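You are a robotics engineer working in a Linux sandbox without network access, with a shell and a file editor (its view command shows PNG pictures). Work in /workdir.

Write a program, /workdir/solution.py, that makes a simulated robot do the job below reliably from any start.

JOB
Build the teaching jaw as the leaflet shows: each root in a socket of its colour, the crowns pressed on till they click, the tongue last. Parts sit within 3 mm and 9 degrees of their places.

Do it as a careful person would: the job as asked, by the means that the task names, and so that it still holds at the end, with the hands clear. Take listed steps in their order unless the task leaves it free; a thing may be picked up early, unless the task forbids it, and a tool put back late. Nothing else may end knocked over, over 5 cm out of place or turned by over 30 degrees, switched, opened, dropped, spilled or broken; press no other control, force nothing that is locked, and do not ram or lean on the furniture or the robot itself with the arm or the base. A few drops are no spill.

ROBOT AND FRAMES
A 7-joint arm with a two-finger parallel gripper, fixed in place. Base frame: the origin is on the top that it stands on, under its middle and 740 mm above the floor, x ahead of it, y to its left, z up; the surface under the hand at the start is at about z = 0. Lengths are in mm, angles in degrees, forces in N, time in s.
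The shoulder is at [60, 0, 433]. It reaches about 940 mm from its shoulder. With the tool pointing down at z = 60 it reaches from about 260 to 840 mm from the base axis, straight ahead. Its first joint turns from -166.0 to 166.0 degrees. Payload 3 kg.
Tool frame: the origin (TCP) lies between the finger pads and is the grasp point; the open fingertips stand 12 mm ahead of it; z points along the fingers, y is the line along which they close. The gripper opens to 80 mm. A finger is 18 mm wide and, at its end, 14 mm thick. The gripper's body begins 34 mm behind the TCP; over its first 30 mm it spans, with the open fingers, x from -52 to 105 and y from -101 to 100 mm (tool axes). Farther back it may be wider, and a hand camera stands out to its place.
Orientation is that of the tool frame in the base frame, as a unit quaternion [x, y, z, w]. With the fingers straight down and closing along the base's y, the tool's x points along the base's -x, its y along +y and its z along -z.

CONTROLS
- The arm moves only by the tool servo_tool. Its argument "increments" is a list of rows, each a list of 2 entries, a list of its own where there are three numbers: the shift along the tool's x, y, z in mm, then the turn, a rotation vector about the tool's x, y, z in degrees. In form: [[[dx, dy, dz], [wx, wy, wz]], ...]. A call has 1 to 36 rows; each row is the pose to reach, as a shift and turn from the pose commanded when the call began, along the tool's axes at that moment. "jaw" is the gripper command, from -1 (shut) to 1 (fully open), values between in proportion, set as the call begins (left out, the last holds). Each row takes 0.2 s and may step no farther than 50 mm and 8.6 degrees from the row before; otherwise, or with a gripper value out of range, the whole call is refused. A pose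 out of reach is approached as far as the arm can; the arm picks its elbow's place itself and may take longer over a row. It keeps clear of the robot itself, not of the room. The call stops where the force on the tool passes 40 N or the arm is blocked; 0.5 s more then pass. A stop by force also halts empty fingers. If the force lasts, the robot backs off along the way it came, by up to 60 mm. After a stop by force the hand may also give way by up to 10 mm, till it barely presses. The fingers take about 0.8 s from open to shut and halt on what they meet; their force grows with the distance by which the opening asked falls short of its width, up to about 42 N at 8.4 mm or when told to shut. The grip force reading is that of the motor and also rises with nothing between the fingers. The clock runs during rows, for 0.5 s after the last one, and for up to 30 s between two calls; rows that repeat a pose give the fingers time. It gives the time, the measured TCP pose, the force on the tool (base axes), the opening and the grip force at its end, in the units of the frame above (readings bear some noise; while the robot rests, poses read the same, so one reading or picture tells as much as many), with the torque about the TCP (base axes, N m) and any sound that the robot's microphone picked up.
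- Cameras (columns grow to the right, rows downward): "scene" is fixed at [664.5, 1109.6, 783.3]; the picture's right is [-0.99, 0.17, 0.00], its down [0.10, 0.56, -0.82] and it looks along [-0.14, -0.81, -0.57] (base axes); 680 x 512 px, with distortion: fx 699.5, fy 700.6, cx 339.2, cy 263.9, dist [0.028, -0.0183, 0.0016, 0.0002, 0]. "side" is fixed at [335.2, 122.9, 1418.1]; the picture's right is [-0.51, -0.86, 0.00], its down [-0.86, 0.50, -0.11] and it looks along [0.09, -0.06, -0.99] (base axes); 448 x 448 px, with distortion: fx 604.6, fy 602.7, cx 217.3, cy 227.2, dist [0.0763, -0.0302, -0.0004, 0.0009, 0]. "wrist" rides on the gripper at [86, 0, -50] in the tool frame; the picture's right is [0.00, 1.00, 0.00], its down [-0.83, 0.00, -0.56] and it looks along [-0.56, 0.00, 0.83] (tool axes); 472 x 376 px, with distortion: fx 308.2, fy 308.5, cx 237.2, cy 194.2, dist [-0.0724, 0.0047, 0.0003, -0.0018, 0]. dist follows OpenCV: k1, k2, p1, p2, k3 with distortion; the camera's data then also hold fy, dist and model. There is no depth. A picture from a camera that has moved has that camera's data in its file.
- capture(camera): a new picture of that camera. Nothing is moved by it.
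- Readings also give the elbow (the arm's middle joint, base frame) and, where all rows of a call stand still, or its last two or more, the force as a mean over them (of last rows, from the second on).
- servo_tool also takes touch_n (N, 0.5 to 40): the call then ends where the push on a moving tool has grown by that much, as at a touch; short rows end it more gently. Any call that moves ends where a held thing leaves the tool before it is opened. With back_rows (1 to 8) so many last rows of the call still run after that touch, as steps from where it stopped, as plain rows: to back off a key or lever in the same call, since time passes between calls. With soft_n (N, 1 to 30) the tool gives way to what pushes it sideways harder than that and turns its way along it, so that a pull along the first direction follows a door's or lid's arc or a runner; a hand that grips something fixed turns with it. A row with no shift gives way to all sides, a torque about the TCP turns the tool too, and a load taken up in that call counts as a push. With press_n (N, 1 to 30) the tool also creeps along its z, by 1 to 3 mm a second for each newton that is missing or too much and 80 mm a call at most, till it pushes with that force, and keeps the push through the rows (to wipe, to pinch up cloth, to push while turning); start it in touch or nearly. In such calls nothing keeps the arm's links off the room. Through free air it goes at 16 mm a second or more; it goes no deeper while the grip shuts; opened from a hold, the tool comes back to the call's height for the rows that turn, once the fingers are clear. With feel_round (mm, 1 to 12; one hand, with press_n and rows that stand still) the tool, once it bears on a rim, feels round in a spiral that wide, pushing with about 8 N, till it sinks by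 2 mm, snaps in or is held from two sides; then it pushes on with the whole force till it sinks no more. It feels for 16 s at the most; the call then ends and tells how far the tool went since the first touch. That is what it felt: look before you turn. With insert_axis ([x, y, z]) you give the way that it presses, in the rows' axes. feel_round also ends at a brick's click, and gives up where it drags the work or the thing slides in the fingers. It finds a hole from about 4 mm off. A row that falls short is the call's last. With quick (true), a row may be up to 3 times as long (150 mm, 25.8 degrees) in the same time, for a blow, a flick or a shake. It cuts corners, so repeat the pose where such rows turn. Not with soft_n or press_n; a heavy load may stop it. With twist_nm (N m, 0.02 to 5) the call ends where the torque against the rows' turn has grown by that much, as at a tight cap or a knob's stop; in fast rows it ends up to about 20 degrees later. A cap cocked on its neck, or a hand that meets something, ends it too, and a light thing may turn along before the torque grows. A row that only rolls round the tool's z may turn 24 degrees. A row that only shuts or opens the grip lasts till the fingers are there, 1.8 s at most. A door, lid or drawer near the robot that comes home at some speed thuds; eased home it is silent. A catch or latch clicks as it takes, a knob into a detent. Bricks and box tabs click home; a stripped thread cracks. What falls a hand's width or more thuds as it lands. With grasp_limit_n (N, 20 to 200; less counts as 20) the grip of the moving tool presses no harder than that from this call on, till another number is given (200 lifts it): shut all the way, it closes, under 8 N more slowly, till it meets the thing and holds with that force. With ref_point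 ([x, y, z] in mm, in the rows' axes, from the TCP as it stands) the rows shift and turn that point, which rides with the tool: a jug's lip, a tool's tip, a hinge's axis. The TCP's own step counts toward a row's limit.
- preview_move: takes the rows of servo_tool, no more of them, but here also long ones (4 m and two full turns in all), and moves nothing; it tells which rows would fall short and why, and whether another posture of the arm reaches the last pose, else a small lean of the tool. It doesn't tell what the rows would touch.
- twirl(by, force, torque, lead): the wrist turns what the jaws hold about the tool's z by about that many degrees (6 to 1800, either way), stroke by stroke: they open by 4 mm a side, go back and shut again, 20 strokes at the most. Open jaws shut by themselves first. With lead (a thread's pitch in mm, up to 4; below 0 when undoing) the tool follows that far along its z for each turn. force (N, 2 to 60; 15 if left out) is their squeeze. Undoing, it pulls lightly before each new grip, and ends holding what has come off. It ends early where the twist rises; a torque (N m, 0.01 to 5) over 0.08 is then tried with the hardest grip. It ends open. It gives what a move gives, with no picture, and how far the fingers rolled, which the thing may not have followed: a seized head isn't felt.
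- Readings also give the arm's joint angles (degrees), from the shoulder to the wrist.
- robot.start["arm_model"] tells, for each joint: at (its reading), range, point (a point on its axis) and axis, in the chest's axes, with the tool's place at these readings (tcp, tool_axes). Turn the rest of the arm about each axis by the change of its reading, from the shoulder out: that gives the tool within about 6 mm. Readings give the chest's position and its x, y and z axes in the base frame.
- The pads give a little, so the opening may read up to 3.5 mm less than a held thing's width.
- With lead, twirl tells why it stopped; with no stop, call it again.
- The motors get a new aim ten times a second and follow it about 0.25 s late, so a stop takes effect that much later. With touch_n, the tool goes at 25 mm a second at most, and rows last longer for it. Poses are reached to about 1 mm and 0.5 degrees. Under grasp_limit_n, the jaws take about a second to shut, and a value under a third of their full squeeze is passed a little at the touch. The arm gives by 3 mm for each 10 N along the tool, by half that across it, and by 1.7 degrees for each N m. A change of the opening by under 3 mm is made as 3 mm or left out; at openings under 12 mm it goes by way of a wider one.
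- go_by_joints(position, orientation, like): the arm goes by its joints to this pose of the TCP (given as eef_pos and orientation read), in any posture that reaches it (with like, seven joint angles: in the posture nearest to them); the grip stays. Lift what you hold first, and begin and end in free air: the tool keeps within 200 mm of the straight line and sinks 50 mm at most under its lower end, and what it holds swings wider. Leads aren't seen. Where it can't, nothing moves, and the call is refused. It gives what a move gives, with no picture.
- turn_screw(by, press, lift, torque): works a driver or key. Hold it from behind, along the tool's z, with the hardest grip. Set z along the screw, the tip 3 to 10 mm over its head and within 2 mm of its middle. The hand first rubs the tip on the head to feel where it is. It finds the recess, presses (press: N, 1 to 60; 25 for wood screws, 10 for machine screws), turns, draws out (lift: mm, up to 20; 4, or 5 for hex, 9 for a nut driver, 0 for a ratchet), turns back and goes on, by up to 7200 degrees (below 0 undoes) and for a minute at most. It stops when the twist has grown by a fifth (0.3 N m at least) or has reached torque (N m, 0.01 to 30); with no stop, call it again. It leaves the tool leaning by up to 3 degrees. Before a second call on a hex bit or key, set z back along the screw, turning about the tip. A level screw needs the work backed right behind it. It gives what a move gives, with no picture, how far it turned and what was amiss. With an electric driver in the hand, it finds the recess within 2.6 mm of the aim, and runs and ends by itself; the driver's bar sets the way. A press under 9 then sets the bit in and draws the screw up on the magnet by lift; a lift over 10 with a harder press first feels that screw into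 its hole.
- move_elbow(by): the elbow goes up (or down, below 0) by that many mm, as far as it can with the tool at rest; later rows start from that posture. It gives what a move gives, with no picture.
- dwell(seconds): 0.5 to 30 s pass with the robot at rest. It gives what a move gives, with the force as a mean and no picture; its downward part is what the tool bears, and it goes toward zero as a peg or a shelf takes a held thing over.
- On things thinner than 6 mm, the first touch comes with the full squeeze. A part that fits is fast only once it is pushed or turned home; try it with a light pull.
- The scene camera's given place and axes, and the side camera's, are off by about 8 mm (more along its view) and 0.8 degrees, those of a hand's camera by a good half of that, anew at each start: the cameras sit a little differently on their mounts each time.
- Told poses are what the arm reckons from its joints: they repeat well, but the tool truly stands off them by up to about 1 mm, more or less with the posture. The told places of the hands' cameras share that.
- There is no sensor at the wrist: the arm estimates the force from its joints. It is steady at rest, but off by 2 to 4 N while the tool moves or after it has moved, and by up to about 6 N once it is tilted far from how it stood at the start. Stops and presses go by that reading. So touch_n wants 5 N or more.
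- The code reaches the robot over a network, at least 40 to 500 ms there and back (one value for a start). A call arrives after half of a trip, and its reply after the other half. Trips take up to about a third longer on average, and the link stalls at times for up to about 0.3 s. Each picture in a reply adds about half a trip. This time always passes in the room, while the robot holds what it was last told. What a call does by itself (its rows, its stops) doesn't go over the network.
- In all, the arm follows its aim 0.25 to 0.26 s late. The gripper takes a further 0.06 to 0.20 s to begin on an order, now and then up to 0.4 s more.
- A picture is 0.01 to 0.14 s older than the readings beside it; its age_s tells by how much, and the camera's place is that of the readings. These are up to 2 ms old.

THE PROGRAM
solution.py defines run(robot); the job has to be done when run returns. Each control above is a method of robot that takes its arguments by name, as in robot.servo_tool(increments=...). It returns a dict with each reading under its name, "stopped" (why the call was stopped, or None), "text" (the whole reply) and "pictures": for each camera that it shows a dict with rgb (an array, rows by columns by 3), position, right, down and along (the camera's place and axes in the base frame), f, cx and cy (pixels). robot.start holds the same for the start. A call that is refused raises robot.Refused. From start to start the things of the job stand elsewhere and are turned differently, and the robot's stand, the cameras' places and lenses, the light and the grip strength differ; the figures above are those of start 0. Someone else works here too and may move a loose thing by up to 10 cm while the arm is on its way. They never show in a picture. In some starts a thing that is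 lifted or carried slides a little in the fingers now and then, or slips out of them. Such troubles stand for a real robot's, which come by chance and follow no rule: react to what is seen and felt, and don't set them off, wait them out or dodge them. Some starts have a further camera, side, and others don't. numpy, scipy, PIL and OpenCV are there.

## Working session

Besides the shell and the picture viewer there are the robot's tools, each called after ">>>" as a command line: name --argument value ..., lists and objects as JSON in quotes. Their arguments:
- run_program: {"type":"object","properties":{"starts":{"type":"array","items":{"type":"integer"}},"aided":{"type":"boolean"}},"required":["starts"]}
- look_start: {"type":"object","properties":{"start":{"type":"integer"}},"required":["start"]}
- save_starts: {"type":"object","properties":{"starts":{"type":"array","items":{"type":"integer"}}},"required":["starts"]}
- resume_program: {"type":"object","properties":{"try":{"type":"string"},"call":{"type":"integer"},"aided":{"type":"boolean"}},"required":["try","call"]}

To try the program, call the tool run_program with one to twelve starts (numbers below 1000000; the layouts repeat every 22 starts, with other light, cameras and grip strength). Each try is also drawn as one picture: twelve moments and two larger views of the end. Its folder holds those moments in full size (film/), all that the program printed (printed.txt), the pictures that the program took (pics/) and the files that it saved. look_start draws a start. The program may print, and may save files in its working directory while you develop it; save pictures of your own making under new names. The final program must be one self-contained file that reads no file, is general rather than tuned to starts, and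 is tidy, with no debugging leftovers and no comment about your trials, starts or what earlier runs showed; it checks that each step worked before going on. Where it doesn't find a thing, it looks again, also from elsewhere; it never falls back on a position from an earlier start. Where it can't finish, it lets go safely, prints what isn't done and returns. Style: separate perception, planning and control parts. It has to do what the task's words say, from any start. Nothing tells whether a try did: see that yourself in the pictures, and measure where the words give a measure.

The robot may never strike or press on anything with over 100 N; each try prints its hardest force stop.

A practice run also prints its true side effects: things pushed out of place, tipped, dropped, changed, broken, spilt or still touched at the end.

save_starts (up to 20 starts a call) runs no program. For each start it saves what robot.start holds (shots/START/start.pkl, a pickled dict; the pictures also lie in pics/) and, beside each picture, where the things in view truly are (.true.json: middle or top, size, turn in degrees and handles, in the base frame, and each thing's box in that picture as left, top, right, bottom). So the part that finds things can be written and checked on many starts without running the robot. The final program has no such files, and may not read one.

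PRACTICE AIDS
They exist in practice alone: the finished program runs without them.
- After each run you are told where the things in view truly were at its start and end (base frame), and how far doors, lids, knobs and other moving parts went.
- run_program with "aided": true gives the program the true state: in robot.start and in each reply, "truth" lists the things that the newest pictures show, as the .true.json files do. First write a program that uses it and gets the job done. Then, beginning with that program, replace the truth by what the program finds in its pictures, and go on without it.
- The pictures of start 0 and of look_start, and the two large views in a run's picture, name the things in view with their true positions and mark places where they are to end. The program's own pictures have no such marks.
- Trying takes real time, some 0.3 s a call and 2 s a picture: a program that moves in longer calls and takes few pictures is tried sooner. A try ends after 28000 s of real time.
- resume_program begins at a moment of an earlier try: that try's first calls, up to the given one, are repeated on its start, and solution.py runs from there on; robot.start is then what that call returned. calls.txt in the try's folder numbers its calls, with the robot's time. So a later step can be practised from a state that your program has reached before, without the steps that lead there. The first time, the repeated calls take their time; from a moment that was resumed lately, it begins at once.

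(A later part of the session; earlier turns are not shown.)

```bash
cd /workdir && cat src/00_head.py src/10_shapes.py src/20_view.py
```

```text
"""Builds the teaching jaw: roots into their sockets, crowns pressed on, the tongue last.

The file has five parts: the kit's shapes, perception, planning, control and the job itself.
Lengths are in mm, angles in degrees, and poses are 4 x 4 matrices in the base frame.
"""
import functools
import itertools
from dataclasses import dataclass, replace

import cv2
import numpy as np
from scipy import ndimage
from scipy.spatial import ConvexHull
from scipy.spatial.transform import Rotation

UP = np.array([0.0, 0.0, 1.0])


def pose(position=(0, 0, 0), turn=(0, 0, 0)):
    """Pose from a position and a rotation vector."""
    T = np.eye(4)
    T[:3, :3] = cv2.Rodrigues(np.radians(np.asarray(turn, float)))[0]
    T[:3, 3] = position
    return T


def flat(x, y, z, yaw):
    """Upright pose, turned by yaw about the vertical."""
    return pose((x, y, z), (0, 0, yaw))


def shifted(T, by):
    """The pose moved along the base axes."""
    return pose(by) @ T


def inverse(T):
    inv = np.eye(4)
    inv[:3, :3] = T[:3, :3].T
    inv[:3, 3] = -T[:3, :3].T @ T[:3, 3]
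    return inv


def place(T, points):
    return np.asarray(points, float) @ T[:3, :3].T + T[:3, 3]


def turn_of(T):
    return Rotation.from_matrix(T[:3, :3]).as_rotvec(degrees=True)


def yaw_of(T):
    return np.degrees(np.arctan2(T[1, 0], T[0, 0]))


def tilt_of(T):
    return np.degrees(np.arccos(np.clip(T[2, 2], -1, 1)))


def difference(A, B):
    """Distance and angle between two poses."""
    D = inverse(A) @ B
    return np.linalg.norm(D[:3, 3]), np.linalg.norm(turn_of(D))


def between(A, B, share):
    D = inverse(A) @ B
    return A @ pose(share * D[:3, 3], share * turn_of(D))


def wrap(angle, period=360):
    return (angle + period / 2) % period - period / 2


def unit(v):
    return v / np.maximum(np.linalg.norm(v, axis=-1, keepdims=True), 1e-9)


def lattice(*axes):
    return np.stack(np.meshgrid(*axes, indexing="ij"), -1)



# ======================================================================================
# The kit: every thing is a set of convex pieces, each of one colour
# ======================================================================================

FACETS = unit(np.array([d for d in itertools.product((-1, 0, 1), repeat=3) if any(d)]
                       + [(x, y, 0) for x in (-2, -1, 1, 2) for y in (-2, -1, 1, 2) if abs(x) != abs(y)]
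                       + [(0, -3 ** 0.5, 1), (0, 3 ** 0.5, -1)], float))
ROOT_FOOT, RIM_HEIGHT, TRAY_HEIGHT, TRAY_FLOOR = 18.0, 42.6, 16.0, 4.0


class Shape:
    def __init__(self, name, pieces):
        self.name = name
        self.colours = [colour for colour, _ in pieces]
        self.pieces = [corners for _, corners in pieces]
        self.bounds = np.array([(corners @ FACETS.T).max(0) for corners in self.pieces])
        self.corners = np.vstack(self.pieces)
        low, high = self.corners.min(0), self.corners.max(0)
        self.middle, self.half = (low + high) / 2, (high - low) / 2
        self.radius = np.linalg.norm(self.corners - self.middle, axis=1).max()


class Kind(Shape):
    """A part to be fitted: where it is held, where it goes and how hard it is pushed home."""

    def __init__(self, name, pieces, grip, places, foot=ROOT_FOOT, push=0, keyed=False):
        super().__init__(name, pieces)
        self.grip, self.push, self.keyed = grip, push, keyed
        self.seats = [flat(x, y, foot, yaw) for x, y, yaw in places]
        self.rooted = foot == ROOT_FOOT


@dataclass(eq=False)
class Thing:
    shape: Shape
    pose: np.ndarray

    @property
    def middle(self):
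        return place(self.pose, self.shape.middle)


def loft(z, x, y, power=2.0, taper=0.0, shift=0.0, corners=32):
    """Corners of a body through level rings, given their heights and half sizes; a high power squares them."""
    angle = (np.arange(corners) + 0.5) * 2 * np.pi / corners
    u, v = (np.sign(w) * np.abs(w) ** (2 / power) for w in (np.cos(angle), np.sin(angle)))
    z, x, y, shift = (column[:, None] for column in np.broadcast_arrays(np.atleast_1d(z), x, y, shift))
    return np.stack([u * (x - taper * v * y), shift + v * y, z + 0 * u], -1).reshape(-1, 3)


def block(x, y, z):
    return lattice(x, y, z).reshape(-1, 3).astype(float)


def root(colour, x, y, taper=0.0):
    inset = np.array([2.5, 1.2, 0, 0])
    return [(colour, loft([0, 2.4, 7, 24.6], x - inset, y - inset, 14, taper, corners=16))]


def cusps(colour, x, y, base, top, size):
    heights = [base, (base + 3 * top) / 4, top]
    hill = loft(heights, size[0] * np.array([1, 0.52, 0.18]), size[1] * np.array([1, 0.52, 0.18]), corners=12)
    return [(colour, hill + (dx, dy, 0)) for dx in sorted({-x, x}) for dy in (-y, y)]


def crown(colours, z, x, y, power, hills):
    """A crown's side, and its top with the cusps, which on metal looks unlike the side."""
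    side, top = colours
    cap = loft([z[-1], z[-1] + 1], [x[-1], x[-1] - 0.4], [y[-1], y[-1] - 0.4], power)
    return [(side, loft(z, x, y, power)), (top, cap)] + cusps(top, *hills)


def stump(colour, collar, power, peg):
    return [(colour, loft([24.6, 27], *collar, power)),
            (colour, loft([27, 36.8, 38.5], peg[0] - np.array([0, 0, 1.1]), peg[1] - np.array([0, 0, 1.1]), 14,
                          corners=16))]


# The sockets along the arch: place (x, y, yaw) in the jaw's frame, colour, and half sizes and taper of the rim.
HALF_ARCH = [(-92.4, 54.6, -80.2), (-86.2, 23.2, -77.7), (-78.0, -9.7, -73.2), (-68.8, -36.5, -66.8),
             (-58.5, -57.3, -59.0), (-44.8, -75.05, -43.6), (-27.8, -86.3, -24.1), (-9.5, -91.25, -7.55)]
ARCH = HALF_ARCH + [(-x, y, -yaw) for x, y, yaw in HALF_ARCH[::-1]]
ARCH_COLOURS = ("purple orange red yellow yellow green blue blue "
                "blue blue green yellow black orange metal purple").split()
RIM_SIZES = {"blue": (8.0, 9.85, 0.13), "green": (9.4, 11.55, 0.13), "yellow": (10.45, 12.45, 0),
             "black": (9.7, 11.3, 0), "orange": (15.15, 13.4, 0), "red": (14.95, 13.3, 0),
             "metal": (12.0, 10.45, 0), "purple": (13.3, 11.7, 0)}


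def sockets(colour):
    return [spot for spot, its in zip(ARCH, ARCH_COLOURS) if its == colour]


def gum():
    spots = [(-95.9, 75.0, -81)] + ARCH + [(95.9, 75.0, 81)]
    widths = np.array([21, 22.1, 23.7, 23.5, 21.2, 20.4, 19.2, 17.7, 17.5])
    slices = [place(flat(x, y, 0, yaw), loft([12, 34.5, 42.3], 0, width - np.array([0, 2.4, 4.5]), 14, corners=8))
              for (x, y, yaw), width in zip(spots, np.r_[widths, widths[::-1]])]
    return [("pink", np.vstack(pair)) for pair in zip(slices, slices[1:])]


RIMS = Shape("socket rims", [
    (colour, place(flat(x, y, 0, yaw), loft(RIM_HEIGHT, *RIM_SIZES[colour][:2], 12, RIM_SIZES[colour][2])))
    for (x, y, yaw), colour in zip(ARCH, ARCH_COLOURS)])
JAW = Shape("jaw", [("grey", loft([0, 12], 119.4, 115.2, 15, shift=-2.6, corners=48)),
                    ("pink", loft([12, 27], [24.1, 25.3], [44.6, 45.9], 2.6, shift=21.2)),
                    ("pink", loft([27, 36.5], 7, 20.4, 40, 0.105, 21, corners=8))] + gum())
TRAY = Shape("tray", [("grey", loft([0, TRAY_HEIGHT], 54.7, 106.3, 20, corners=48))])
TRAY_HOLES = block([-27, 27], [-78, -26, 26, 78], [TRAY_FLOOR])
LEAFLET = Shape("leaflet", [("paper", place(pose((0, 0, 1), (-30, 0, 0)), block([-211, 211], [0, 2], [0, 298]))),
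                            ("paper", block([-211, 211], [0, 193], [0, 3]))])
GLOVE_BOX = Shape("glove box", [("navy", block([-110, 110], [-57.5, 57.5], [0, 56]))])
JAR = Shape("jar", [("green", loft([0, 41], 31, 31))])
STAND = Shape("stand", [("black", block([-200, 145], [-125, 215], [70, 100])),
                        ("paper", loft([0, 70], 122, 122)), ("paper", loft([100, 350], 90, 90) + (60, 0, 0)),
                        ("navy", loft([100, 1200], 40, 40) + (-150, 170, 0))])

INCISOR = Kind("incisor", root("blue", 4.7, 6.1, 0.135) + [("ivory", loft(
    [24.6, 27.5, 30, 34, 39, 44, 48, 49.7], [5.9, 6.6, 7.2, 7.7, 8.3, 8.5, 8.3, 7.6],
    [7.4, 8.4, 8.6, 8.4, 6.8, 4.3, 1.9, 0.9], 2.5, shift=[0, 0, 0, 0, -0.55, -1.3, -1.9, -1.8]))],
    38.0, sockets("blue"), keyed=True)
CANINE = Kind("canine", root("green", 5.9, 7.75, 0.13) + [("ivory", loft(
    [24.6, 27.5, 30, 35, 40, 44, 48, 51, 52.4], [7.3, 8.0, 8.6, 9.7, 10.1, 9.3, 6.6, 3.1, 0.5],
    [9.3, 10.25, 10.55, 10.3, 8.9, 6.9, 4.5, 2.5, 1.0], 2.45, shift=[0, 0, 0, 0, -0.3, -0.8, -1.3, -1.6, -1.9]))],
    38.0, sockets("green"), keyed=True)
PREMOLAR = Kind("premolar", root("yellow", 7.05, 8.45) + [("ivory", loft(
    [24.5, 27.5, 31, 36, 41, 44.1], [9.15, 9.96, 10.4, 10.6, 10.4, 9.6], [10.5, 11.4, 11.9, 12.1, 11.9, 11.6], 2.43))]
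    + cusps("ivory", 0, 7.2, 44.3, 48, (7.9, 5.4)), 39.0, sockets("yellow"))
MOLAR = Kind("molar", root("orange", 11.45, 9.8) + [("ivory", loft(
    [24.6, 27.6, 30.5, 35, 39, 42.3], [14.05, 15.05, 15.5, 15.8, 15.6, 15.2], [13.15, 14.2, 14.6, 14.85, 14.65, 14.1],
    3.1))] + cusps("ivory", 7.3, 7.0, 42.6, 46.5, (7.2, 7.0)), 39.0, sockets("orange"))
WISDOM = Kind("wisdom tooth", root("purple", 9.55, 8.05) + [("ivory", loft(
    [24.5, 27.5, 30, 34, 38, 40], [12.25, 13.4, 13.8, 13.9, 13.7, 13.4], [11.4, 12.45, 12.9, 13.0, 12.8, 12.45],
    3.05))] + cusps("ivory", 6.5, 6.4, 41.1, 44.2, (6.1, 5.9)), 39.0, sockets("purple"))
IMPLANT = Kind("implant", [("metal", loft([0, 2, 16], [5.2, 6.7, 6.7], [5.2, 6.7, 6.7], corners=16)),
                           ("metal", loft([16, 24.6], 8.6, 6.5, 14, corners=16))]
               + stump("metal", (13.8, 12.9), 3, (7.7, 6.25)), 40.5, sockets("metal"))
PREMOLAR_STUMP = Kind("premolar stump", root("black", 6.6, 8.1) + stump("ivory", (9.2, 10.5), 2.43, (5.65, 6.9)),
                      40.5, sockets("black"))
MOLAR_STUMP = Kind("molar stump", root("red", 11.4, 9.8) + stump("ivory", (13.8, 12.9), 3, (9.9, 8.95)),
                   40.5, sockets("red"))
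WHITE_CROWN = Kind("white crown", crown(
    ("white", "white"), [0, 3, 7, 11, 13.8], [14.1, 15.3, 15.8, 15.6, 15.25], [13.2, 14.3, 14.8, 14.6, 14.25], 3.1,
    (7.3, 7.0, 15, 18.2, (7.2, 7.0))), 14.5, sockets("metal"), 45.0, 28)
STEEL_CROWN = Kind("steel crown", crown(
    ("mirror", "metal"), [0, 3, 8, 14.7], [9.2, 10.0, 10.4, 9.95], [10.5, 11.4, 11.9, 11.15], 2.5,
    (0, 6.75, 15.7, 20, (7.55, 4.9))), 14.5, sockets("black"), 45.0, 28)
GOLD_CROWN = Kind("gold crown", crown(
    ("olive", "gold"), [0, 3, 7, 13.8], [13.6, 14.7, 15.1, 15.2], [12.8, 13.9, 14.3, 14.2], 3.0,
    (7.3, 6.8, 14.8, 18, (6.95, 6.45))), 14.5, sockets("red"), 45.0, 28)
TONGUE = Kind("tongue", [("pink", loft([0, 2, 10, 15.2, 19.2, 22.7, 25.3], [22.6, 24.6, 24.8, 23.7, 21.1, 14.5, 6],
                                       [47.1, 49.7, 49.8, 48, 44.4, 35.1, 20], 2.48, -0.072, corners=40))],
              15.0, [(0, 21.2, 0)], 27.0, 22, keyed=True)

# The leaflet's steps, in its order.
STEPS = [[INCISOR], [CANINE], [PREMOLAR], [MOLAR], [WISDOM], [IMPLANT, PREMOLAR_STUMP, MOLAR_STUMP],
         [WHITE_CROWN, STEEL_CROWN, GOLD_CROWN], [TONGUE]]
KINDS = sum(STEPS, [])


@functools.cache
def hand_balls(gap):
    """The hand as balls (x, y, z, radius) in the tool's frame; the fingers come first."""
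    def balls(radius, x, y, z):
        points = block(x, y, z)
        return np.c_[points, np.full(len(points), radius)]

    finger = np.vstack([balls(2, [-7, -2.3, 2.3, 7], [2, 7, 12], [10, 5, 0]),
                        balls(4, [-5, 0, 5], [4, 12], [-6, -12]), balls(6, [-4, 4], [7, 18], [-20, -28])])
    finger[:, 1] += gap / 2
    return np.vstack([finger, finger * (1, -1, 1, 1),
                      balls(10, [-11, 11], np.linspace(-91, 91, 17), [-44]),
                      balls(26, [0], np.linspace(-76, 76, 7), [-62, -85]),
                      balls(7, [-46, -36], [-11, 0, 11], [-48, -60, -72]),
                      balls(18, [91], [-7, 7], [-58]), balls(14, [60], [0], [-78]),
                      balls(50, [0], [0], [-125, -165]), balls(58, [0], [0], [-205, -245])])



FINGER_BALLS = int((hand_balls(0)[:, 2] > -30).sum())

# ======================================================================================
# Perception: pictures
# ======================================================================================

CAMERA_PITCH = 34.18
CAMERA_MOUNT = pose((86, 0, -50), (0, -CAMERA_PITCH, 0)) @ pose(turn=(0, 0, 90))
FINGER_ROW = 265

# Tones are log brightness, redness and blueness, balanced so that the table has TABLE_TONE. A colour runs from a pale
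# to a full (redness, blueness), within a tolerance, and between two brightnesses.
TABLE_TONE = np.array([4.55, -0.26, -0.10], np.float32)
PALETTE = {"table": ((-0.27, -0.03), (-0.24, -0.18), 0.06, (0, 9)),
           "paper": ((-0.01, 0.01), (0.09, -0.05), 0.06, (3.9, 9)),
           "grey": ((-0.01, 0.01), (0.09, -0.01), 0.04, (4.1, 9)),
           "white": ((-0.03, 0.02), (0.05, -0.05), 0.04, (4.7, 9)),
           "metal": ((-0.08, 0.02), (0.01, -0.01), 0.05, (3.7, 5.2)),
           "black": ((-0.14, -0.08), (0.05, -0.03), 0.06, (0, 3.9)),
           "ivory": ((-0.01, -0.10), (0.18, -0.17), 0.045, (4.2, 9)),
           "gold": ((0.10, -0.40), (0.30, -1.20), 0.12, (0, 9)),
           "olive": ((-0.15, -0.40), (0.15, -1.00), 0.14, (0, 4.6)),
           "yellow": ((0.11, -0.42), (0.22, -1.30), 0.08, (0, 9)),
           "orange": ((0.30, -0.28), (0.68, -0.85), 0.085, (0, 9)),
           "red": ((0.38, -0.10), (1.15, -0.14), 0.06, (0, 9)),
           "pink": ((0.35, 0.03), (0.80, 0.09), 0.055, (0, 9)),
           "purple": ((0.07, 0.21), (0.38, 0.68), 0.075, (0, 9)),
           "blue": ((-0.18, 0.27), (-0.60, 0.50), 0.10, (0, 9)),
           "navy": ((-0.20, 0.42), (-1.00, 0.62), 0.11, (0, 9)),
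           "green": ((-0.39, -0.33), (-0.82, -0.52), 0.08, (0, 9))}


def likeness(tones, colour):
    """How well balanced tones match a colour, from 0 to 1."""
    pale, full, tolerance, (darkest, brightest) = PALETTE[colour]
    run = np.subtract(full, pale, dtype=np.float32)
    offset = tones[..., 1:] - np.float32(pale)
    offset -= (offset @ run / (run @ run)).clip(0, 1)[..., None] * run
    beyond = tones[..., 0] - tones[..., 0].clip(darkest, brightest)
    return np.exp(-((offset[..., 0] ** 2 + offset[..., 1] ** 2) / tolerance ** 2 + (beyond / 0.15) ** 2) / 2)


class Camera:
    """A camera's lens, and what has been measured of how its told place is off."""

    def __init__(self, picture):
        self.K = np.array([[picture["f"], 0, picture["cx"]], [0, picture.get("fy", picture["f"]), picture["cy"]],
                           [0, 0, 1.0]])
        self.size = picture["rgb"].shape[1::-1]
        distortion = np.array(picture.get("dist", np.zeros(5)), float)
        self.maps = cv2.initUndistortRectifyMap(self.K, distortion, None, self.K, self.size, cv2.CV_32FC1)
        self.correction = np.eye(4)
        self.offsets = []
        self.cast = np.zeros(3, np.float32)

    def balance(self, views):
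        """Measures the colour cast on the table, which fills most of the views."""
        tones = np.vstack([view.raw[::4, ::4].reshape(-1, 3) for view in views])
        for reach in (0.16, 0.1, 0.08):
            table = np.linalg.norm((tones - self.cast - TABLE_TONE)[:, 1:], axis=1) < reach
            if table.mean() > 0.02:
                self.cast = np.median(tones[table], 0) - TABLE_TONE


class View:
    """An undistorted picture as log brightness, redness and blueness, and the place it was taken from."""

    def __init__(self, camera, picture, tool=None, gap=None):
        self.camera, self.gap = camera, gap
        self.told = pose(picture["position"])
        axes = np.transpose([picture["right"], picture["down"], picture["along"]])
        self.told[:3, :3] = Rotation.from_matrix(axes).as_matrix()
        if tool is not None:
            camera.offsets.append(tool[:3, 3] - self.tool[:3, 3])
            self.told = shifted(self.told, np.mean(camera.offsets[-30:], 0))
        rgb = cv2.remap(picture["rgb"].astype(np.float32), *camera.maps, cv2.INTER_CUBIC,
                        borderMode=cv2.BORDER_REPLICATE)
        red, green, blue = cv2.split(np.log(cv2.GaussianBlur(rgb.clip(0), (0, 0), 0.5) + 12))
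        self.raw = np.dstack([(red + green + blue) / 3, red - green, blue - green])
        self.settle()

    def settle(self):
        """Takes up the camera's correction, and masks the fingers."""
        self.pose = self.told @ self.camera.correction
        self.usable = np.pad(np.ones(np.subtract(self.raw.shape[:2], 4), np.uint8), 2)
        if self.gap is not None:
            finger = np.vstack([block([-10, 10], [-1, 16], [13, -10]), block([-12, 12], [0, 30], [-25])])
            for side in (-1, 1):
                self.paint(self.usable, place(self.tool, (finger + (0, self.gap / 2, 0)) * (1, side, 1)), 0)

    @property
    def tool(self):
        return self.told @ inverse(CAMERA_MOUNT)

    @property
    def eye(self):
        return self.pose[:3, 3]

    def project(self, points):
        rays = place(inverse(self.pose), points) @ self.camera.K.T
        return rays[..., :2] / np.maximum(rays[..., 2:], 1e-3)

    def tones(self, pixels):
        return sample(self.raw, pixels) - self.camera.cast

    def paint(self, image, corners, value):
        """Fills the silhouette of a convex body."""
        hull = cv2.convexHull(np.clip(self.project(corners) * 16, -1e6, 1e6).astype(np.int32))
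        cv2.fillConvexPoly(image, hull, value, shift=4)

    def cover(self, image, thing, value):
        for piece in thing.shape.pieces:
            self.paint(image, place(thing.pose, piece), value)

    def sees(self, points):
        return sample(self.usable, self.project(points)) > 0

    def faces(self, thing):
        corners = thing.shape.corners
        return self.sees(place(thing.pose, corners[::len(corners) // 24 + 1])).mean() > 0.3


def sample(image, pixels):
    """The image's values at these pixels, and zero outside it."""
    count = pixels.size // 2
    width = min(max(count, 1), 4096)
    rows = np.zeros((-(-max(count, 1) // width) * width, 2), np.float32)
    rows[:count] = pixels.reshape(-1, 2).clip(-9, 9999)
    values = cv2.remap(image, rows.reshape(-1, width, 2), None, cv2.INTER_LINEAR)
    return values.reshape(len(rows), -1)[:count].reshape(pixels.shape[:-1] + image.shape[2:])


def blocked(eyes, points, T, bounds):
    """Which lines of sight pass through one of the convex pieces with these bounds at pose T."""
    eyes, points = place(inverse(T), eyes), place(inverse(T), points)
    slope = ((points - eyes) @ FACETS.T)[..., None, :] + 1e-9
    crossing = (bounds - (eyes @ FACETS.T)[..., None, :]) / slope
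    enter = np.where(slope < 0, crossing, 0).max(-1)
    leave = np.where(slope > 0, crossing, 0.997).min(-1)
    return (enter < np.minimum(leave, 0.997)).any(-1)


def hidden(eye, points, things):
    """Which points lie behind or inside one of the things."""
    result = np.zeros(len(points), bool)
    sight = unit(points - eye)
    for thing in things:
        near = np.linalg.norm(np.cross(sight, thing.middle - eye), axis=1) < thing.shape.radius
        if near.any():
            result[near] |= blocked(eye, points[near], thing.pose, thing.shape.bounds)
    return result
```

```bash
cd /workdir && cat src/21_fit.py src/22_find.py
```

```text
# ======================================================================================
# Perception: fitting a shape's outline to the edges in several views
# ======================================================================================

UPRIGHT = (30, 30, 0.01, 0.01, 0.01, 60)
FREE = (30, 30, 30, 60, 60, 60)


def outline(view, thing, others, step):
    """Visible points of the thing's outline, their outward normals in the picture and their pieces' numbers."""
    shape = thing.shape
    bodies = np.split(place(thing.pose, shape.corners), np.cumsum([len(piece) for piece in shape.pieces])[:-1])
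    points, normals, numbers, hulls = [], [], [], []
    for number, corners in enumerate(bodies):
        pixels = view.project(corners).clip(-3000, 3000)
        hull = cv2.convexHull(pixels.astype(np.float32), returnPoints=False)[:, 0]
        after = np.append(hull[1:], hull[0])
        sides = pixels[after] - pixels[hull]
        lengths = np.hypot(*sides.T) + 1e-9
        outward = sides[:, ::-1] * (1, -1) / lengths[:, None]
        ends = np.cumsum(lengths)
        along = np.arange(step / 2, ends[-1], step)
        side = np.searchsorted(ends, along)
        share = ((ends[side] - along) / lengths[side])[:, None]
        points.append(share * corners[hull[side]] + (1 - share) * corners[after[side]])
        normals.append(outward[side])
        numbers.append(np.full(len(side), number))
        hulls.append((outward, (outward * pixels[hull]).sum(1)))
    points, normals, numbers = np.vstack(points), np.vstack(normals), np.concatenate(numbers)
    colours = np.array(shape.colours)
    shown = view.sees(points) & (colours[numbers] != "mirror")
    points, normals, numbers = points[shown], normals[shown], numbers[shown]
    beside = view.project(points) + 0.7 * normals
    covered = np.zeros(len(points), bool)
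    for number, (outward, offsets) in enumerate(hulls):
        inside = ((beside @ outward.T - offsets).max(1) < 0.3) & (numbers != number) & ~covered
        unlike = inside & (colours[numbers] != colours[number])
        if unlike.any():
            inside[unlike] = blocked(view.eye, points[unlike], thing.pose, shape.bounds[number:number + 1])
        covered |= inside
    covered[~covered] = hidden(view.eye, points[~covered], others)
    return points[~covered], normals[~covered], numbers[~covered]


def edges(view, pixels, normals, colours, spread):
    """For each outline point: how far out the likeliest edge lies (pixels), and how clear it is (0 to 1)."""
    reach = int(2 * max(2, 2.5 * spread)) + 5
    offsets = np.arange(-reach, reach + 1) / 2
    profiles = view.tones(pixels[:, None] + offsets[:, None] * normals[:, None])
    slopes = ndimage.gaussian_filter1d(profiles, 1.3, axis=1, order=1, mode="nearest")
    slope = np.linalg.norm(slopes * (2, 3.5, 3.5), axis=2)
    clear = slope / (slope + 0.1)
    rating = clear ** 2 * np.exp(-(offsets / spread) ** 2 / 4.5)
    rating[:, 1:-1] *= (slope[:, 1:-1] >= slope[:, :-2]) & (slope[:, 1:-1] > slope[:, 2:])
    rating = rating[:, 3:-3]
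    for colour in set(colours):
        rows = colours == colour
        like = likeness(profiles[rows], colour)
        rating[rows] *= (0.25 + like[:, :-6]) * (1.25 - like[:, 6:])
    rows, best = np.arange(len(pixels)), rating.argmax(1) + 3
    before, at, after = (slope[rows, best + k] for k in (-1, 0, 1))
    fine = np.clip((before - after) / (2 * (before - 2 * at + after) - 1e-9), -0.5, 0.5)
    return offsets[best] + fine / 2, clear[rows, best] * (rating.max(1) > 0)


@dataclass(eq=False)
class Fit:
    thing: Thing
    support: float = 0.0
    paint: float = 0.0
    count: int = 0

    @property
    def score(self):
        return self.support * self.paint * self.count / (self.count + 40)


def fit(thing, views, spreads, slack=UPRIGHT, others=(), axes=np.eye(3), calibrate=False):
    """Moves the thing till its outline lies on the edges in the views.

    The spreads say, round by round, how many mm off it may still be. The slack says how freely it shifts along and
    turns about the axes. Every view may be off by a little, as the arm's readings are; with calibrate, the place of
    the camera on its mount is found as well.
    """
    thing = Thing(thing.shape, thing.pose)
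    views = [view for view in views if view.faces(thing)]
    if not views:
        return Fit(thing)
    mount = np.array([4, 4, 8, 0.6, 0.6, 0.6]) * (1 if calibrate else 1e-4)
    give = np.concatenate([slack, mount, np.full(3 * len(views), 0.35)])
    state = np.zeros(len(give))
    for spread in spreads:
        rows, misses, weights, tolerances, paints = [], [], [], [], []
        for k, view in enumerate(views):
            columns = slice(12 + 3 * k, 15 + 3 * k)
            eye, turned, f = view.eye, view.pose[:3, :3], view.camera.K[0, 0]
            scale = f / np.linalg.norm(thing.middle - eye)
            seen = Thing(thing.shape, shifted(thing.pose, state[columns]))
            points, normals, numbers = outline(view, seen, others, max(2.0, thing.shape.radius * scale / 25))
            if len(points) < 6:
                continue
            pixels, colours = view.project(points), np.array(thing.shape.colours)[numbers]
            miss, clear = edges(view, pixels, normals, colours, max(0.8, spread * scale))
            local = (points - eye) @ turned
            pull = np.c_[normals, -(normals * local[:, :2]).sum(1) / local[:, 2]] * f / local[:, 2:]
            row = np.zeros((len(points), len(give)))
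            row[:, columns] = pull @ turned.T
            row[:, :3] = row[:, columns] @ axes
            row[:, 3:6] = np.radians(np.cross(points - thing.middle, row[:, columns])) @ axes
            row[:, 6:12] = -np.c_[pull, np.radians(np.cross(local, pull))]
            rows.append(row), misses.append(miss), weights.append(clear)
            tolerances.append(np.full(len(miss), max(0.8, spread * scale)))
            inner = view.tones(pixels - normals * max(1.6, 1.2 * scale))
            paints += [(colour, likeness(inner[colours == colour], colour)) for colour in set(colours)]
        if not rows:
            return Fit(thing)
        J, miss, clear, tolerance = np.vstack(rows), *map(np.concatenate, (misses, weights, tolerances))
        step = np.zeros(len(give))
        for _ in range(4):
            weighted = J.T * (clear ** 2 / (1 + ((miss - J @ step) / (0.6 * tolerance)) ** 2) / tolerance)
            step = np.linalg.solve(weighted @ J + np.diag(give ** -2), weighted @ miss - state / give ** 2)
        state += step
        about = pose(thing.middle)
        thing.pose = about @ pose(axes @ step[:3], axes @ step[3:6]) @ inverse(about) @ thing.pose
        if calibrate:
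            views[0].camera.correction = views[0].camera.correction @ pose(step[6:9], step[9:12])
            for view in views:
                view.settle()
    support = np.mean(clear * np.exp(-((miss - J @ step) / (0.8 * tolerance)) ** 2))
    by_colour = [np.concatenate([like for its, like in paints if its == colour]) for colour in dict(paints)]
    paint = np.mean([(like.sum() + 1) / (len(like) + 2) for like in by_colour])
    return Fit(thing, support, paint, len(miss))


# ======================================================================================
# Perception: finding the jaw and the fixtures
# ======================================================================================

def level(height, cell):
    """A level grid over all that the arm reaches."""
    return lattice(np.arange(-300, 1150, cell), np.arange(-900, 1000, cell), [height])[:, :, 0].astype(float)


def colour_map(views, points, colour, others=()):
    """How often the views show that colour at each point."""
    like = seen = 0
    for view in views:
        shown = view.usable.copy()
        for thing in others:
            view.cover(shown, thing, 0)
        pixels = view.project(points)
        weight = sample(shown, pixels)
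        like, seen = like + weight * likeness(view.tones(pixels), colour), seen + weight
    return like / (seen + 0.3)


def best_overlay(evidence, ground, wanted, unwanted, yaws):
    """Slides and turns a template of wanted and unwanted points over a map; gives the best score and pose."""
    cell = ground[1, 0, 0] - ground[0, 0, 0]
    reach = int(np.linalg.norm(np.vstack([wanted, unwanted])[:, :2], axis=1).max() / cell) + 1
    best = (-np.inf, None)
    for yaw in yaws:
        kernel = np.zeros((2 * reach + 1,) * 2, np.float32)
        for points, sign in ((wanted, 1), (unwanted, -1)):
            cells = np.round(place(flat(0, 0, 0, yaw), points)[:, :2] / cell).astype(int) + reach
            np.add.at(kernel, tuple(cells.T), sign / len(points))
        scores = sum(cv2.filter2D(values.astype(np.float32), -1, weights, borderType=cv2.BORDER_CONSTANT)
                     for values, weights in ((evidence, kernel.clip(0)), (evidence.clip(0), kernel.clip(max=0))))
        at = np.unravel_index(scores.argmax(), scores.shape)
        if scores[at] > best[0]:
            best = (scores[at], flat(*ground[at][:2], 0, yaw))
    return best


def spot_jaw(views):
    """Roughly where the jaw stands, from its pink arch, or None."""
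    ground = level(30, 6)
    arch = [flat(x, y, 0, yaw) for x, y, yaw in ARCH]
    wanted = [place(spot, block([-7, 7], [-15, 15], [0])) for spot in arch] + [block([-12, 12], [-9, 11, 31, 51], [0])]
    unwanted = [place(spot, block([-7, 7], [-45], [0])) for spot in arch]
    unwanted += [block([-46, 46], [15, 35, 55, 75], [0]), block([-90, -30, 30, 90], [105], [0])]
    score, found = best_overlay(colour_map(views, ground, "pink"), ground, np.vstack(wanted), np.vstack(unwanted),
                                range(0, 360, 4))
    return Thing(JAW, found) if score > 0.25 else None


def fit_jaw(jaw, views, others=(), calibrate=False):
    """The jaw fitted by its outline and then by its sockets' rims."""
    body = fit(jaw, views, [6, 4, 3, 2, 1.5], others=others, calibrate=calibrate)
    rims = fit(Thing(RIMS, body.thing.pose), views, [1.5, 1, 0.8, 0.6], others=others, calibrate=calibrate)
    return Fit(Thing(JAW, rims.thing.pose), body.support, body.paint, body.count)


class Table:
    """The table's top, as far as it is seen, as a convex polygon."""

    def __init__(self, views):
        ground = level(0, 10)
        green = ndimage.binary_opening(colour_map(views, ground, "table") > 0.35, np.ones((3, 3)))
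        self.sides = ConvexHull(ground[green][:, :2]).equations

    def margin(self, points):
        """How far inside its edge the points lie."""
        return -(points[..., :2] @ self.sides[:, :2].T + self.sides[:, 2]).max(-1)


def find_fixture(shape, views, others, table):
    """A thing of one colour that stands on the table, found by its footprint, or None."""
    colour = shape.colours[0]
    ground = level(0 if shape is LEAFLET else shape.corners[:, 2].max(), 8)
    evidence = colour_map(views, ground, colour, others) * (table.margin(ground) > 0)
    evidence = ndimage.grey_closing(evidence, 7) - 0.5 * colour_map(views, ground, "table", others)
    inner, outer = (shape.middle + block(*[np.linspace(-half, half, 12) for half in shape.half[:2] + margin], [0])
                    for margin in (-6, 16))
    outer = outer[(np.abs(outer - shape.middle)[:, :2] > shape.half[:2] + 15).any(1)]
    _, guess = best_overlay(evidence, ground, inner, outer, range(0, 180, 5))
    centre = pose(shape.middle)
    guesses = [guess @ centre @ flat(0, y, 0, yaw) @ inverse(centre) for y in (-20, 0, 20) for yaw in (0, 180)]
    best = max((fit(Thing(shape, T), views, [16, 12, 8, 5, 3, 2, 1.5], others=others) for T in guesses),
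               key=lambda found: found.score)
    return best.thing if best.score > 0.12 else None
```

```bash
cd /workdir && cat src/23_parts.py src/24_scene.py src/30_kin.py
```

```text
# ======================================================================================
# Perception: finding the loose parts
# ======================================================================================

PART_COLOURS = sorted({colour for kind in KINDS for colour in kind.colours} - {"mirror"})
# The parts' colours that tell against a backdrop; against any other they tell nothing.
TELLING = {"table": set(PART_COLOURS) - {"black"},
           "grey": set(PART_COLOURS) - {"black", "metal", "white"},
           "pink": {"ivory"}}
CELL = 4
FAINT, CLEAR = 0.08, 0.3


def cues(view, known):
    """For each pixel: how much it looks like a loose part, and how high the known thing behind it reaches."""
    tones = view.raw - view.camera.cast
    like = {colour: likeness(tones, colour) for colour in {*PART_COLOURS, *TELLING}}
    backdrops = [*TELLING, None]
    backdrop, height = np.zeros(view.usable.shape, np.uint8), np.zeros(view.usable.shape, np.float32)
    for thing in known:
        for colour, piece in zip(thing.shape.colours, thing.shape.pieces):
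            corners = place(thing.pose, piece)
            mask = np.zeros_like(backdrop)
            view.paint(mask, corners, backdrops.index(colour if colour in TELLING else None))
            backdrop = np.maximum(backdrop, mask)
            height = np.maximum(height, (mask > 0) * np.float32(corners[:, 2].max()))
    backdrop = cv2.dilate(backdrop, np.ones((3, 3)))
    odd = np.zeros_like(height)
    for number, (colour, telling) in enumerate(TELLING.items()):
        here = np.max([like[its] for its in telling], 0) * (1 - like[colour]) * (1 - like["table"])
        odd[backdrop == number] = here[backdrop == number]
    height[like["table"] > 0.6] = 0
    return np.dstack([odd * view.usable, np.where(view.usable, height, 1e4)])


class Evidence:
    """Cells above the table, with how well the views agree that a loose part fills them."""

    def __init__(self, views, known, table, low, high):
        self.views, self.maps = views, [cues(view, known) for view in views]
        self.cells = lattice(*(np.arange(a, b, CELL, dtype=float) for a, b in zip(low, high)), np.arange(2, 68, CELL))
        inside = table.margin(self.cells[:, :, 0]) > 15
        self.filled = np.zeros(self.cells.shape[:3], np.float32)
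        coarse = self.agreement(self.cells[::2, ::2, ::2])
        likely = ndimage.maximum_filter(coarse, 3).repeat(2, 0).repeat(2, 1).repeat(2, 2) > 0.3
        likely = likely[tuple(map(slice, self.filled.shape))] & inside[..., None]
        self.filled[likely] = self.agreement(self.cells[likely])
        for thing in known:
            self.explain(thing, 1)

    def weights(self, points):
        """Yields each view with the points' pixels, how odd these look and how much they say."""
        for view, image in zip(self.views, self.maps):
            pixels = view.project(points)
            odd, height = np.moveaxis(sample(image, pixels), -1, 0)
            yield view, pixels, odd, np.where(points[..., 2] > height, sample(view.usable, pixels), odd)

    def agreement(self, points):
        votes = total = 0
        for _, _, odd, weight in self.weights(points):
            votes, total = votes + odd * weight, total + weight * (2 - odd)
        return votes / (total + 1)

    def colours(self, points):
        """For each of the parts' colours, how often it shows at the points."""
        votes, total = np.zeros((len(PART_COLOURS), len(points))), 0.5
        for view, pixels, _, weight in self.weights(points):
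            tones = view.tones(pixels)
            votes += [weight * likeness(tones, colour) for colour in PART_COLOURS]
            total = total + weight
        return dict(zip(PART_COLOURS, votes / total))

    def explain(self, thing, margin):
        filled = self.filled > 0.1
        self.filled[filled] *= depth(self.cells[filled], thing) > margin

    def clear(self, cells):
        self.filled[tuple(np.round((cells - self.cells[0, 0, 0]) / CELL).astype(int).T)] = 0

    def take_lump(self):
        """The cells and weights of the strongest lump that is left, or None."""
        strength = ndimage.uniform_filter(self.filled * (self.filled > 0.3), 3) * (self.filled > 0.3)
        peak = np.unravel_index(strength.argmax(), strength.shape)
        if strength[peak] < 0.12:
            return None
        box = tuple(slice(max(0, k - 25), k + 26) for k in peak)
        labels, _ = ndimage.label(self.filled[box] > 0.3, np.ones((3, 3, 3)))
        lump = labels == labels[tuple(k - part.start for k, part in zip(peak, box))]
        return self.cells[box][lump], self.filled[box][lump]


def depth(points, thing):
    """How far outside the thing the points lie, below zero inside."""
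    along = place(inverse(thing.pose), points) @ FACETS.T
    return np.min([(along - bounds).max(-1) for bounds in thing.shape.bounds], 0)


@functools.cache
def stuffing(kind):
    """Points that fill a kind's shape, by colour."""
    points = (kind.middle + block(*[np.arange(-half + 1, half, kind.radius / 7) for half in kind.half]))
    inside = np.array([(points @ FACETS.T < bounds).all(1) for bounds in kind.bounds])
    return {colour: points[inside[np.array(kind.colours) == colour].any(0)]
            for colour in set(kind.colours) - {"mirror"}}


def resting_height(spot, known):
    """Where a part's foot stands at this spot: in a tray's hole, on a tray or the jaw's plate, or on the table."""
    for thing in known:
        if thing.shape is TRAY:
            holes = place(thing.pose, TRAY_HOLES)
            misses = np.linalg.norm((holes - spot)[:, :2], axis=1)
            if misses.min() < 9:
                return holes[misses.argmin()]
        if thing.shape in (TRAY, JAW) and depth(np.r_[spot[:2], 5], thing) < 0:
            return np.r_[spot[:2], thing.shape.pieces[0][:, 2].max()]
    return np.r_[spot[:2], 0]


TUMBLES = np.array([flat(0, 0, 0, heading) @ pose(turn=(0, tilt, 0)) @ flat(0, 0, 0, roll)
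                    for tilt, count in ((25, 6), (55, 10), (88, 16), (180, 1))
                    for heading in np.arange(count) * 360 / count for roll in range(0, 360, 90)])


def guesses(cells, weights, evidence, known, kinds):
    """Likely kinds and poses for a lump: (upright ones, tumbled ones)."""
    low = cells.min(0) - 3 * CELL
    box = lattice(*(np.arange(a, b, CELL) for a, b in zip(low, cells.max(0) + 3.5 * CELL)))
    colours = {colour: share.reshape(box.shape[:3]) for colour, share in evidence.colours(box.reshape(-1, 3)).items()}
    centre = np.average(cells, 0, weights)
    for reach in (40, 25):
        nearness = np.exp(-(np.linalg.norm(cells - centre, axis=1) / reach) ** 2)
        centre = np.average(cells, 0, weights * nearness + 1e-9)

    def rate(kind, poses):
        shares = []
        for colour, points in stuffing(kind).items():
            at = (points @ poses[:, :3, :3].transpose(0, 2, 1) + poses[:, None, :3, 3] - low) / CELL
            shares.append(ndimage.map_coordinates(colours[colour], np.moveaxis(at, -1, 0), order=1).mean(1))
        return np.prod(shares, 0) ** (1 / len(shares))

    upright, tumbled = [], []
    spots = [resting_height(centre + shift, known) for shift in block(*[np.arange(-12, 13, 4)] * 2, [0])]
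    for kind in kinds:
        if min(colours[colour].max() for colour in stuffing(kind)) < 0.1:
            continue
        yaws = np.arange(0, 360 if kind.keyed else 180, 45)
        poses = np.array([pose(spot) for spot in spots]) @ np.array([flat(0, 0, 0, yaw) for yaw in yaws])[:, None]
        poses = poses.reshape(-1, 4, 4)
        rates = rate(kind, poses).reshape(len(yaws), -1)
        upright += [(rates.max(), Thing(kind, poses[k * len(spots) + row.argmax()])) for k, row in enumerate(rates)]
        poses = pose(centre) @ TUMBLES @ pose(-kind.middle)
        poses[:, 2, 3] -= np.minimum(0, (kind.corners @ poses[:, 2, :3].T + poses[:, 2, 3]).min(0))
        for step in (8, 4, 2):
            shifts = np.vstack([np.zeros(3), step * np.eye(3), -step * np.eye(3)])
            tries = np.repeat(poses[:, None], len(shifts), 1)
            tries[..., :3, 3] += shifts
            rates = rate(kind, tries.reshape(-1, 4, 4)).reshape(len(poses), -1)
            best = np.argsort(-rates.max(1))[:step * 4]
            poses, rates = tries[best, rates[best].argmax(1)], rates[best].max(1)
        tumbled += [(value, Thing(kind, T)) for value, T in zip(rates, poses)]
    top = max((value for value, _ in upright + tumbled), default=0)
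    return [[thing for value, thing in group if value > max(0.45 * top, 0.05)] for group in (upright, tumbled)]


def rests(thing, known):
    """Whether the thing is borne by the table or a low fixture, and sinks into nothing but a tray or the jaw."""
    corners = np.vstack([place(thing.pose, thing.shape.corners), thing.middle])
    if corners[:, 2].min() < -4 or any(depth(corners, other).min() < -4 for other in known
                                       if other.shape not in (TRAY, JAW)):
        return False
    return corners[:, 2].min() < 4 or any(depth(corners - 4 * UP, other).min() < 0 for other in known
                                          if other.shape in (TRAY, JAW, LEAFLET))


def stood(thing, known):
    """The thing set upright where it is."""
    return Thing(thing.shape, flat(*resting_height(thing.middle, known), yaw_of(thing.pose)))


def nearest_views(views, spot, known):
    views = [view for view in views if view.sees(spot) and not hidden(view.eye, spot[None], known)[0]]
    return sorted(views, key=lambda view: np.linalg.norm(view.eye - spot))[:7]


def around(spot, things, reach=200):
    return [thing for thing in things if np.linalg.norm(thing.middle - spot) < thing.shape.radius + reach]


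def contest(upright, tumbled, views, known, merit):
    """Fits the guesses and gives the best that can rest there, or None; an upright one is preferred."""
    def refine(things, slack):
        rough = sorted((fit(thing, views, [3, 2], slack, known) for thing in things), key=merit)[-4:]
        return [fit(found.thing, views, [2, 1.5, 1, 1], slack, known) for found in rough]

    free = refine(tumbled, FREE)
    upright = upright + [stood(found.thing, known) for found in free if tilt_of(found.thing.pose) < 12]
    results = [(merit(found), found) for found in refine(upright, UPRIGHT)]
    results += [(0.85 * merit(found), found) for found in free if tilt_of(found.thing.pose) > 6]
    results = [result for result in results if rests(result[1].thing, known)]
    return max(results, key=lambda result: result[0])[1] if results else None


def identify(cells, weights, evidence, known, kinds):
    """The part that explains a lump best, or None."""
    centre = np.average(cells, 0, weights)
    return contest(*guesses(cells, weights, evidence, known, kinds), nearest_views(evidence.views, centre, known),
                   around(centre, known),
                   lambda found: found.score * (0.25 + np.average(depth(cells, found.thing) < CELL, weights=weights)))


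def confirm(part, views, known):
    """The part fitted anew about where it was, however it may be turned, or None."""
    turns = [pose(turn=(0, 0, yaw)) for yaw in range(0, 360 if part.shape.keyed else 180, 30)]
    upright = [Thing(part.shape, stood(part, known).pose @ turn) for turn in turns]
    tumbled = [Thing(part.shape, part.pose @ turn) for turn in (turns if tilt_of(part.pose) > 1 else turns[:1])]
    return contest(upright, tumbled, views, around(part.middle, known), lambda found: found.score)


def find_parts(views, known, table, low, high, kinds, expected=()):
    """The loose parts within a rectangle of the table, as fits. Expected ones that fit less clearly get rivals."""
    again = [confirm(part, views, known + [other for other in expected if other is not part]) for part in expected]
    parts = [found for found in again if found and found.score > CLEAR]
    evidence = Evidence(views, known, table, low, high)
    for found in parts:
        evidence.explain(found.thing, 10)
    while (lump := evidence.take_lump()) is not None:
        found = identify(*lump, evidence, known + [part.thing for part in parts], kinds)
        if found and found.score > FAINT and (depth(lump[0], found.thing) < CELL).any():
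            parts.append(found)
            evidence.explain(found.thing, 10)
        else:
            evidence.clear(lump[0])
    kept = []
    for found in sorted({*parts, *filter(None, again)}, key=lambda found: -found.score):
        if found.score > FAINT and all(depth(found.thing.middle, other.thing) > 3 for other in kept):
            kept.append(found)
    return kept


# ======================================================================================
# Perception: what is known of the table
# ======================================================================================

class Scene:
    def __init__(self):
        self.stand = Thing(STAND, np.eye(4))
        self.jaw = self.table = None
        self.fixtures = []
        self.sightings = []
        self.filled = set()

    def seat(self, kind, number):
        return self.jaw.pose @ kind.seats[number]

    def open_seats(self, kind):
        return [number for number in range(len(kind.seats)) if (kind, number) not in self.filled]

    def loose(self, kind):
        """The surest sightings of a kind, as many as it has parts still to be fitted."""
        own = sorted((found for found in self.sightings if found.thing.shape is kind), key=lambda found: -found.score)
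        return [found.thing for found in own[:len(self.open_seats(kind))]]

    @property
    def seated(self):
        return [Thing(kind, self.seat(kind, number)) for kind, number in self.filled]

    @property
    def standing(self):
        return [self.stand, *filter(None, [self.jaw]), *self.fixtures, *self.seated]

    @property
    def things(self):
        return self.standing + [part for kind in KINDS for part in self.loose(kind)]

    @property
    def wanted(self):
        return [kind for kind in KINDS if self.open_seats(kind)]

    def forget(self, part):
        self.sightings = [found for found in self.sightings if found.thing is not part]

    def find_fixtures(self, views):
        self.table, self.fixtures = Table(views), []
        for shape in (LEAFLET, TRAY, TRAY, GLOVE_BOX, JAR):
            self.fixtures += filter(None, [find_fixture(shape, views, self.standing, self.table)])

    def find_all_parts(self, views):
        corners = place(self.jaw.pose, block([-560, 560], [-400, 400], [0]))[:, :2]
        self.sightings = find_parts(views, self.standing, self.table, corners.min(0), corners.max(0), self.wanted)

    def update(self, views, centre, reach):
        """Takes in close views of a square of the table; tells whether the jaw and trays stand as they did."""
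        for thing in around(centre, [self.jaw] + [thing for thing in self.fixtures if thing.shape is TRAY], reach):
            again = fit(thing, views, [2, 1.5, 1], others=[other for other in self.things if other is not thing])
            if again.count > 60 and (again.support < 0.2 or difference(again.thing.pose, thing.pose)[0] > 5):
                return False

        def in_sight(part):
            return (np.abs(part.middle - centre)[:2].max() < reach
                    and len(nearest_views(views, part.middle, self.standing)) > 1)

        expected = [found.thing for found in self.sightings if in_sight(found.thing)]
        self.sightings = [found for found in self.sightings if found.thing not in expected]
        self.sightings += find_parts(views, self.things, self.table, centre[:2] - reach, centre[:2] + reach,
                                     self.wanted, expected)
        return True
# ======================================================================================
# Planning: kinematics
# ======================================================================================

class Kinematics:
    """Forward and inverse kinematics from the robot's own description, for batches of postures."""

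    def __init__(self, start):
        model = start["arm_model"]
        chest = np.eye(4)
        chest[:3, :3] = np.transpose(start["chest axes"])
        chest[:3, 3] = start["chest position"]
        self.home = np.array(model["at"], float)
        self.low, self.high = np.transpose(model["range"])
        self.points = place(chest, model["point"])
        self.axes = unit(np.array(model["axis"]) @ chest[:3, :3].T)
        self.tool = np.eye(4)
        self.tool[:3, :3] = Rotation.from_matrix(chest[:3, :3] @ np.transpose(model["tool_axes"])).as_matrix()
        self.tool[:3, 3] = place(chest, model["tcp"])
        self.shoulder = self.points[1]
        self.length = np.linalg.norm(np.diff(self.points[[1, 3, 5]], axis=0), axis=1).sum()
        self.wrist = place(inverse(self.tool), self.points[5])
        self.cross = np.array([np.cross(np.eye(3), axis) for axis in self.axes])

    def forward(self, q):
        """Tool poses, joint points and joint axes for postures q (n x 7)."""
        angle = np.radians(np.atleast_2d(q) - self.home)
        R, t = np.tile(np.eye(3), (len(angle), 1, 1)), np.zeros((len(angle), 3))
        points, axes = [], []
        for a, point, axis, K in zip(angle.T[:, :, None, None], self.points, self.axes, self.cross):
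            points.append(R @ point + t)
            axes.append(R @ axis)
            R = R @ (np.eye(3) + np.sin(a) * K + (1 - np.cos(a)) * (K @ K))
            t = points[-1] - R @ point
        T = np.tile(np.eye(4), (len(angle), 1, 1))
        T[:, :3, :3], T[:, :3, 3] = R @ self.tool[:3, :3], R @ self.tool[:3, 3] + t
        return T, np.stack(points, 1), np.stack(axes, 1)

    def spare(self, tools):
        """By how much the arm is longer than it must be for these tool poses; the wrist circles the tool's axis."""
        x, y, z = np.einsum("ni,nij->jn", self.shoulder - tools[:, :3, 3], tools[:, :3, :3])
        return self.length - np.hypot(np.hypot(x, y) - np.hypot(*self.wrist[:2]), z - self.wrist[2])

    def solve(self, targets, seeds, rounds=45):
        """Postures near the seeds that reach the targets, and which of them do."""
        low, high = self.low + 2, self.high - 2
        q = np.clip(seeds, low, high)
        for k in range(rounds + 1):
            T, points, axes = self.forward(q)
            turn = Rotation.from_matrix(targets[:, :3, :3] @ T[:, :3, :3].transpose(0, 2, 1)).as_rotvec()
            error = np.c_[targets[:, :3, 3] - T[:, :3, 3], 200 * turn]
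            size = np.linalg.norm(error, axis=1)
            if k == rounds or size.max() < 0.05:
                break
            J = np.concatenate([np.cross(axes, T[:, None, :3, 3] - points), 200 * axes], 2)
            freedom = np.clip(np.minimum(q - low, high - q) / 12, 0.02, 1)[:, :, None]
            damping = (20 + 6 * size)[:, None, None] * np.eye(6)
            step = (freedom * J) @ np.linalg.solve(J.transpose(0, 2, 1) @ (freedom * J) + damping, error[..., None])
            step = np.degrees(step[..., 0])
            q = np.clip(q + step / np.maximum(1, np.abs(step).max(1, keepdims=True) / 15), low, high)
        return q, size < 0.6

    def postures(self, targets):
        """Several postures for each target (n x m x 7), elbow up or swung aside, and which are valid."""
        targets = np.asarray(targets)
        offset = targets[:, :3, 3] - self.shoulder
        azimuth = np.degrees(np.arctan2(offset[:, 1], offset[:, 0]))
        heading = np.degrees(np.arctan2(targets[:, 0, 1], targets[:, 1, 1]))
        stretch = np.clip((np.hypot(offset[:, 0], offset[:, 1]) - 300) / 500, 0, 1)
        middle = (self.low[6] + self.high[6]) / 2
        seeds = []
        for swing, twist in ((0, 0), (35, 0), (-35, 0), (0, 70), (0, -70)):
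            roll = middle + wrap(azimuth + heading + twist - middle)
            seeds.append(np.c_[azimuth - swing * 0.7, 15 + 45 * stretch, swing + 0 * roll, 155 - 85 * stretch,
                               twist + 0 * roll, 15 + 35 * stretch, roll])
        seeds = np.stack(seeds, 1)
        q, valid = self.solve(np.repeat(targets, seeds.shape[1], 0), seeds.reshape(-1, 7))
        return q.reshape(seeds.shape), valid.reshape(seeds.shape[:2])

    def strain(self, q):
        """How awkward postures are: near a joint's end, or with the elbow or forearm twisted."""
        room = np.minimum(q - self.low, self.high - q)
        return (np.clip(1 - room / 15, 0, 1) ** 2).sum(-1) + (np.abs(q[..., 2]) + 0.7 * np.abs(q[..., 4])) / 100
```

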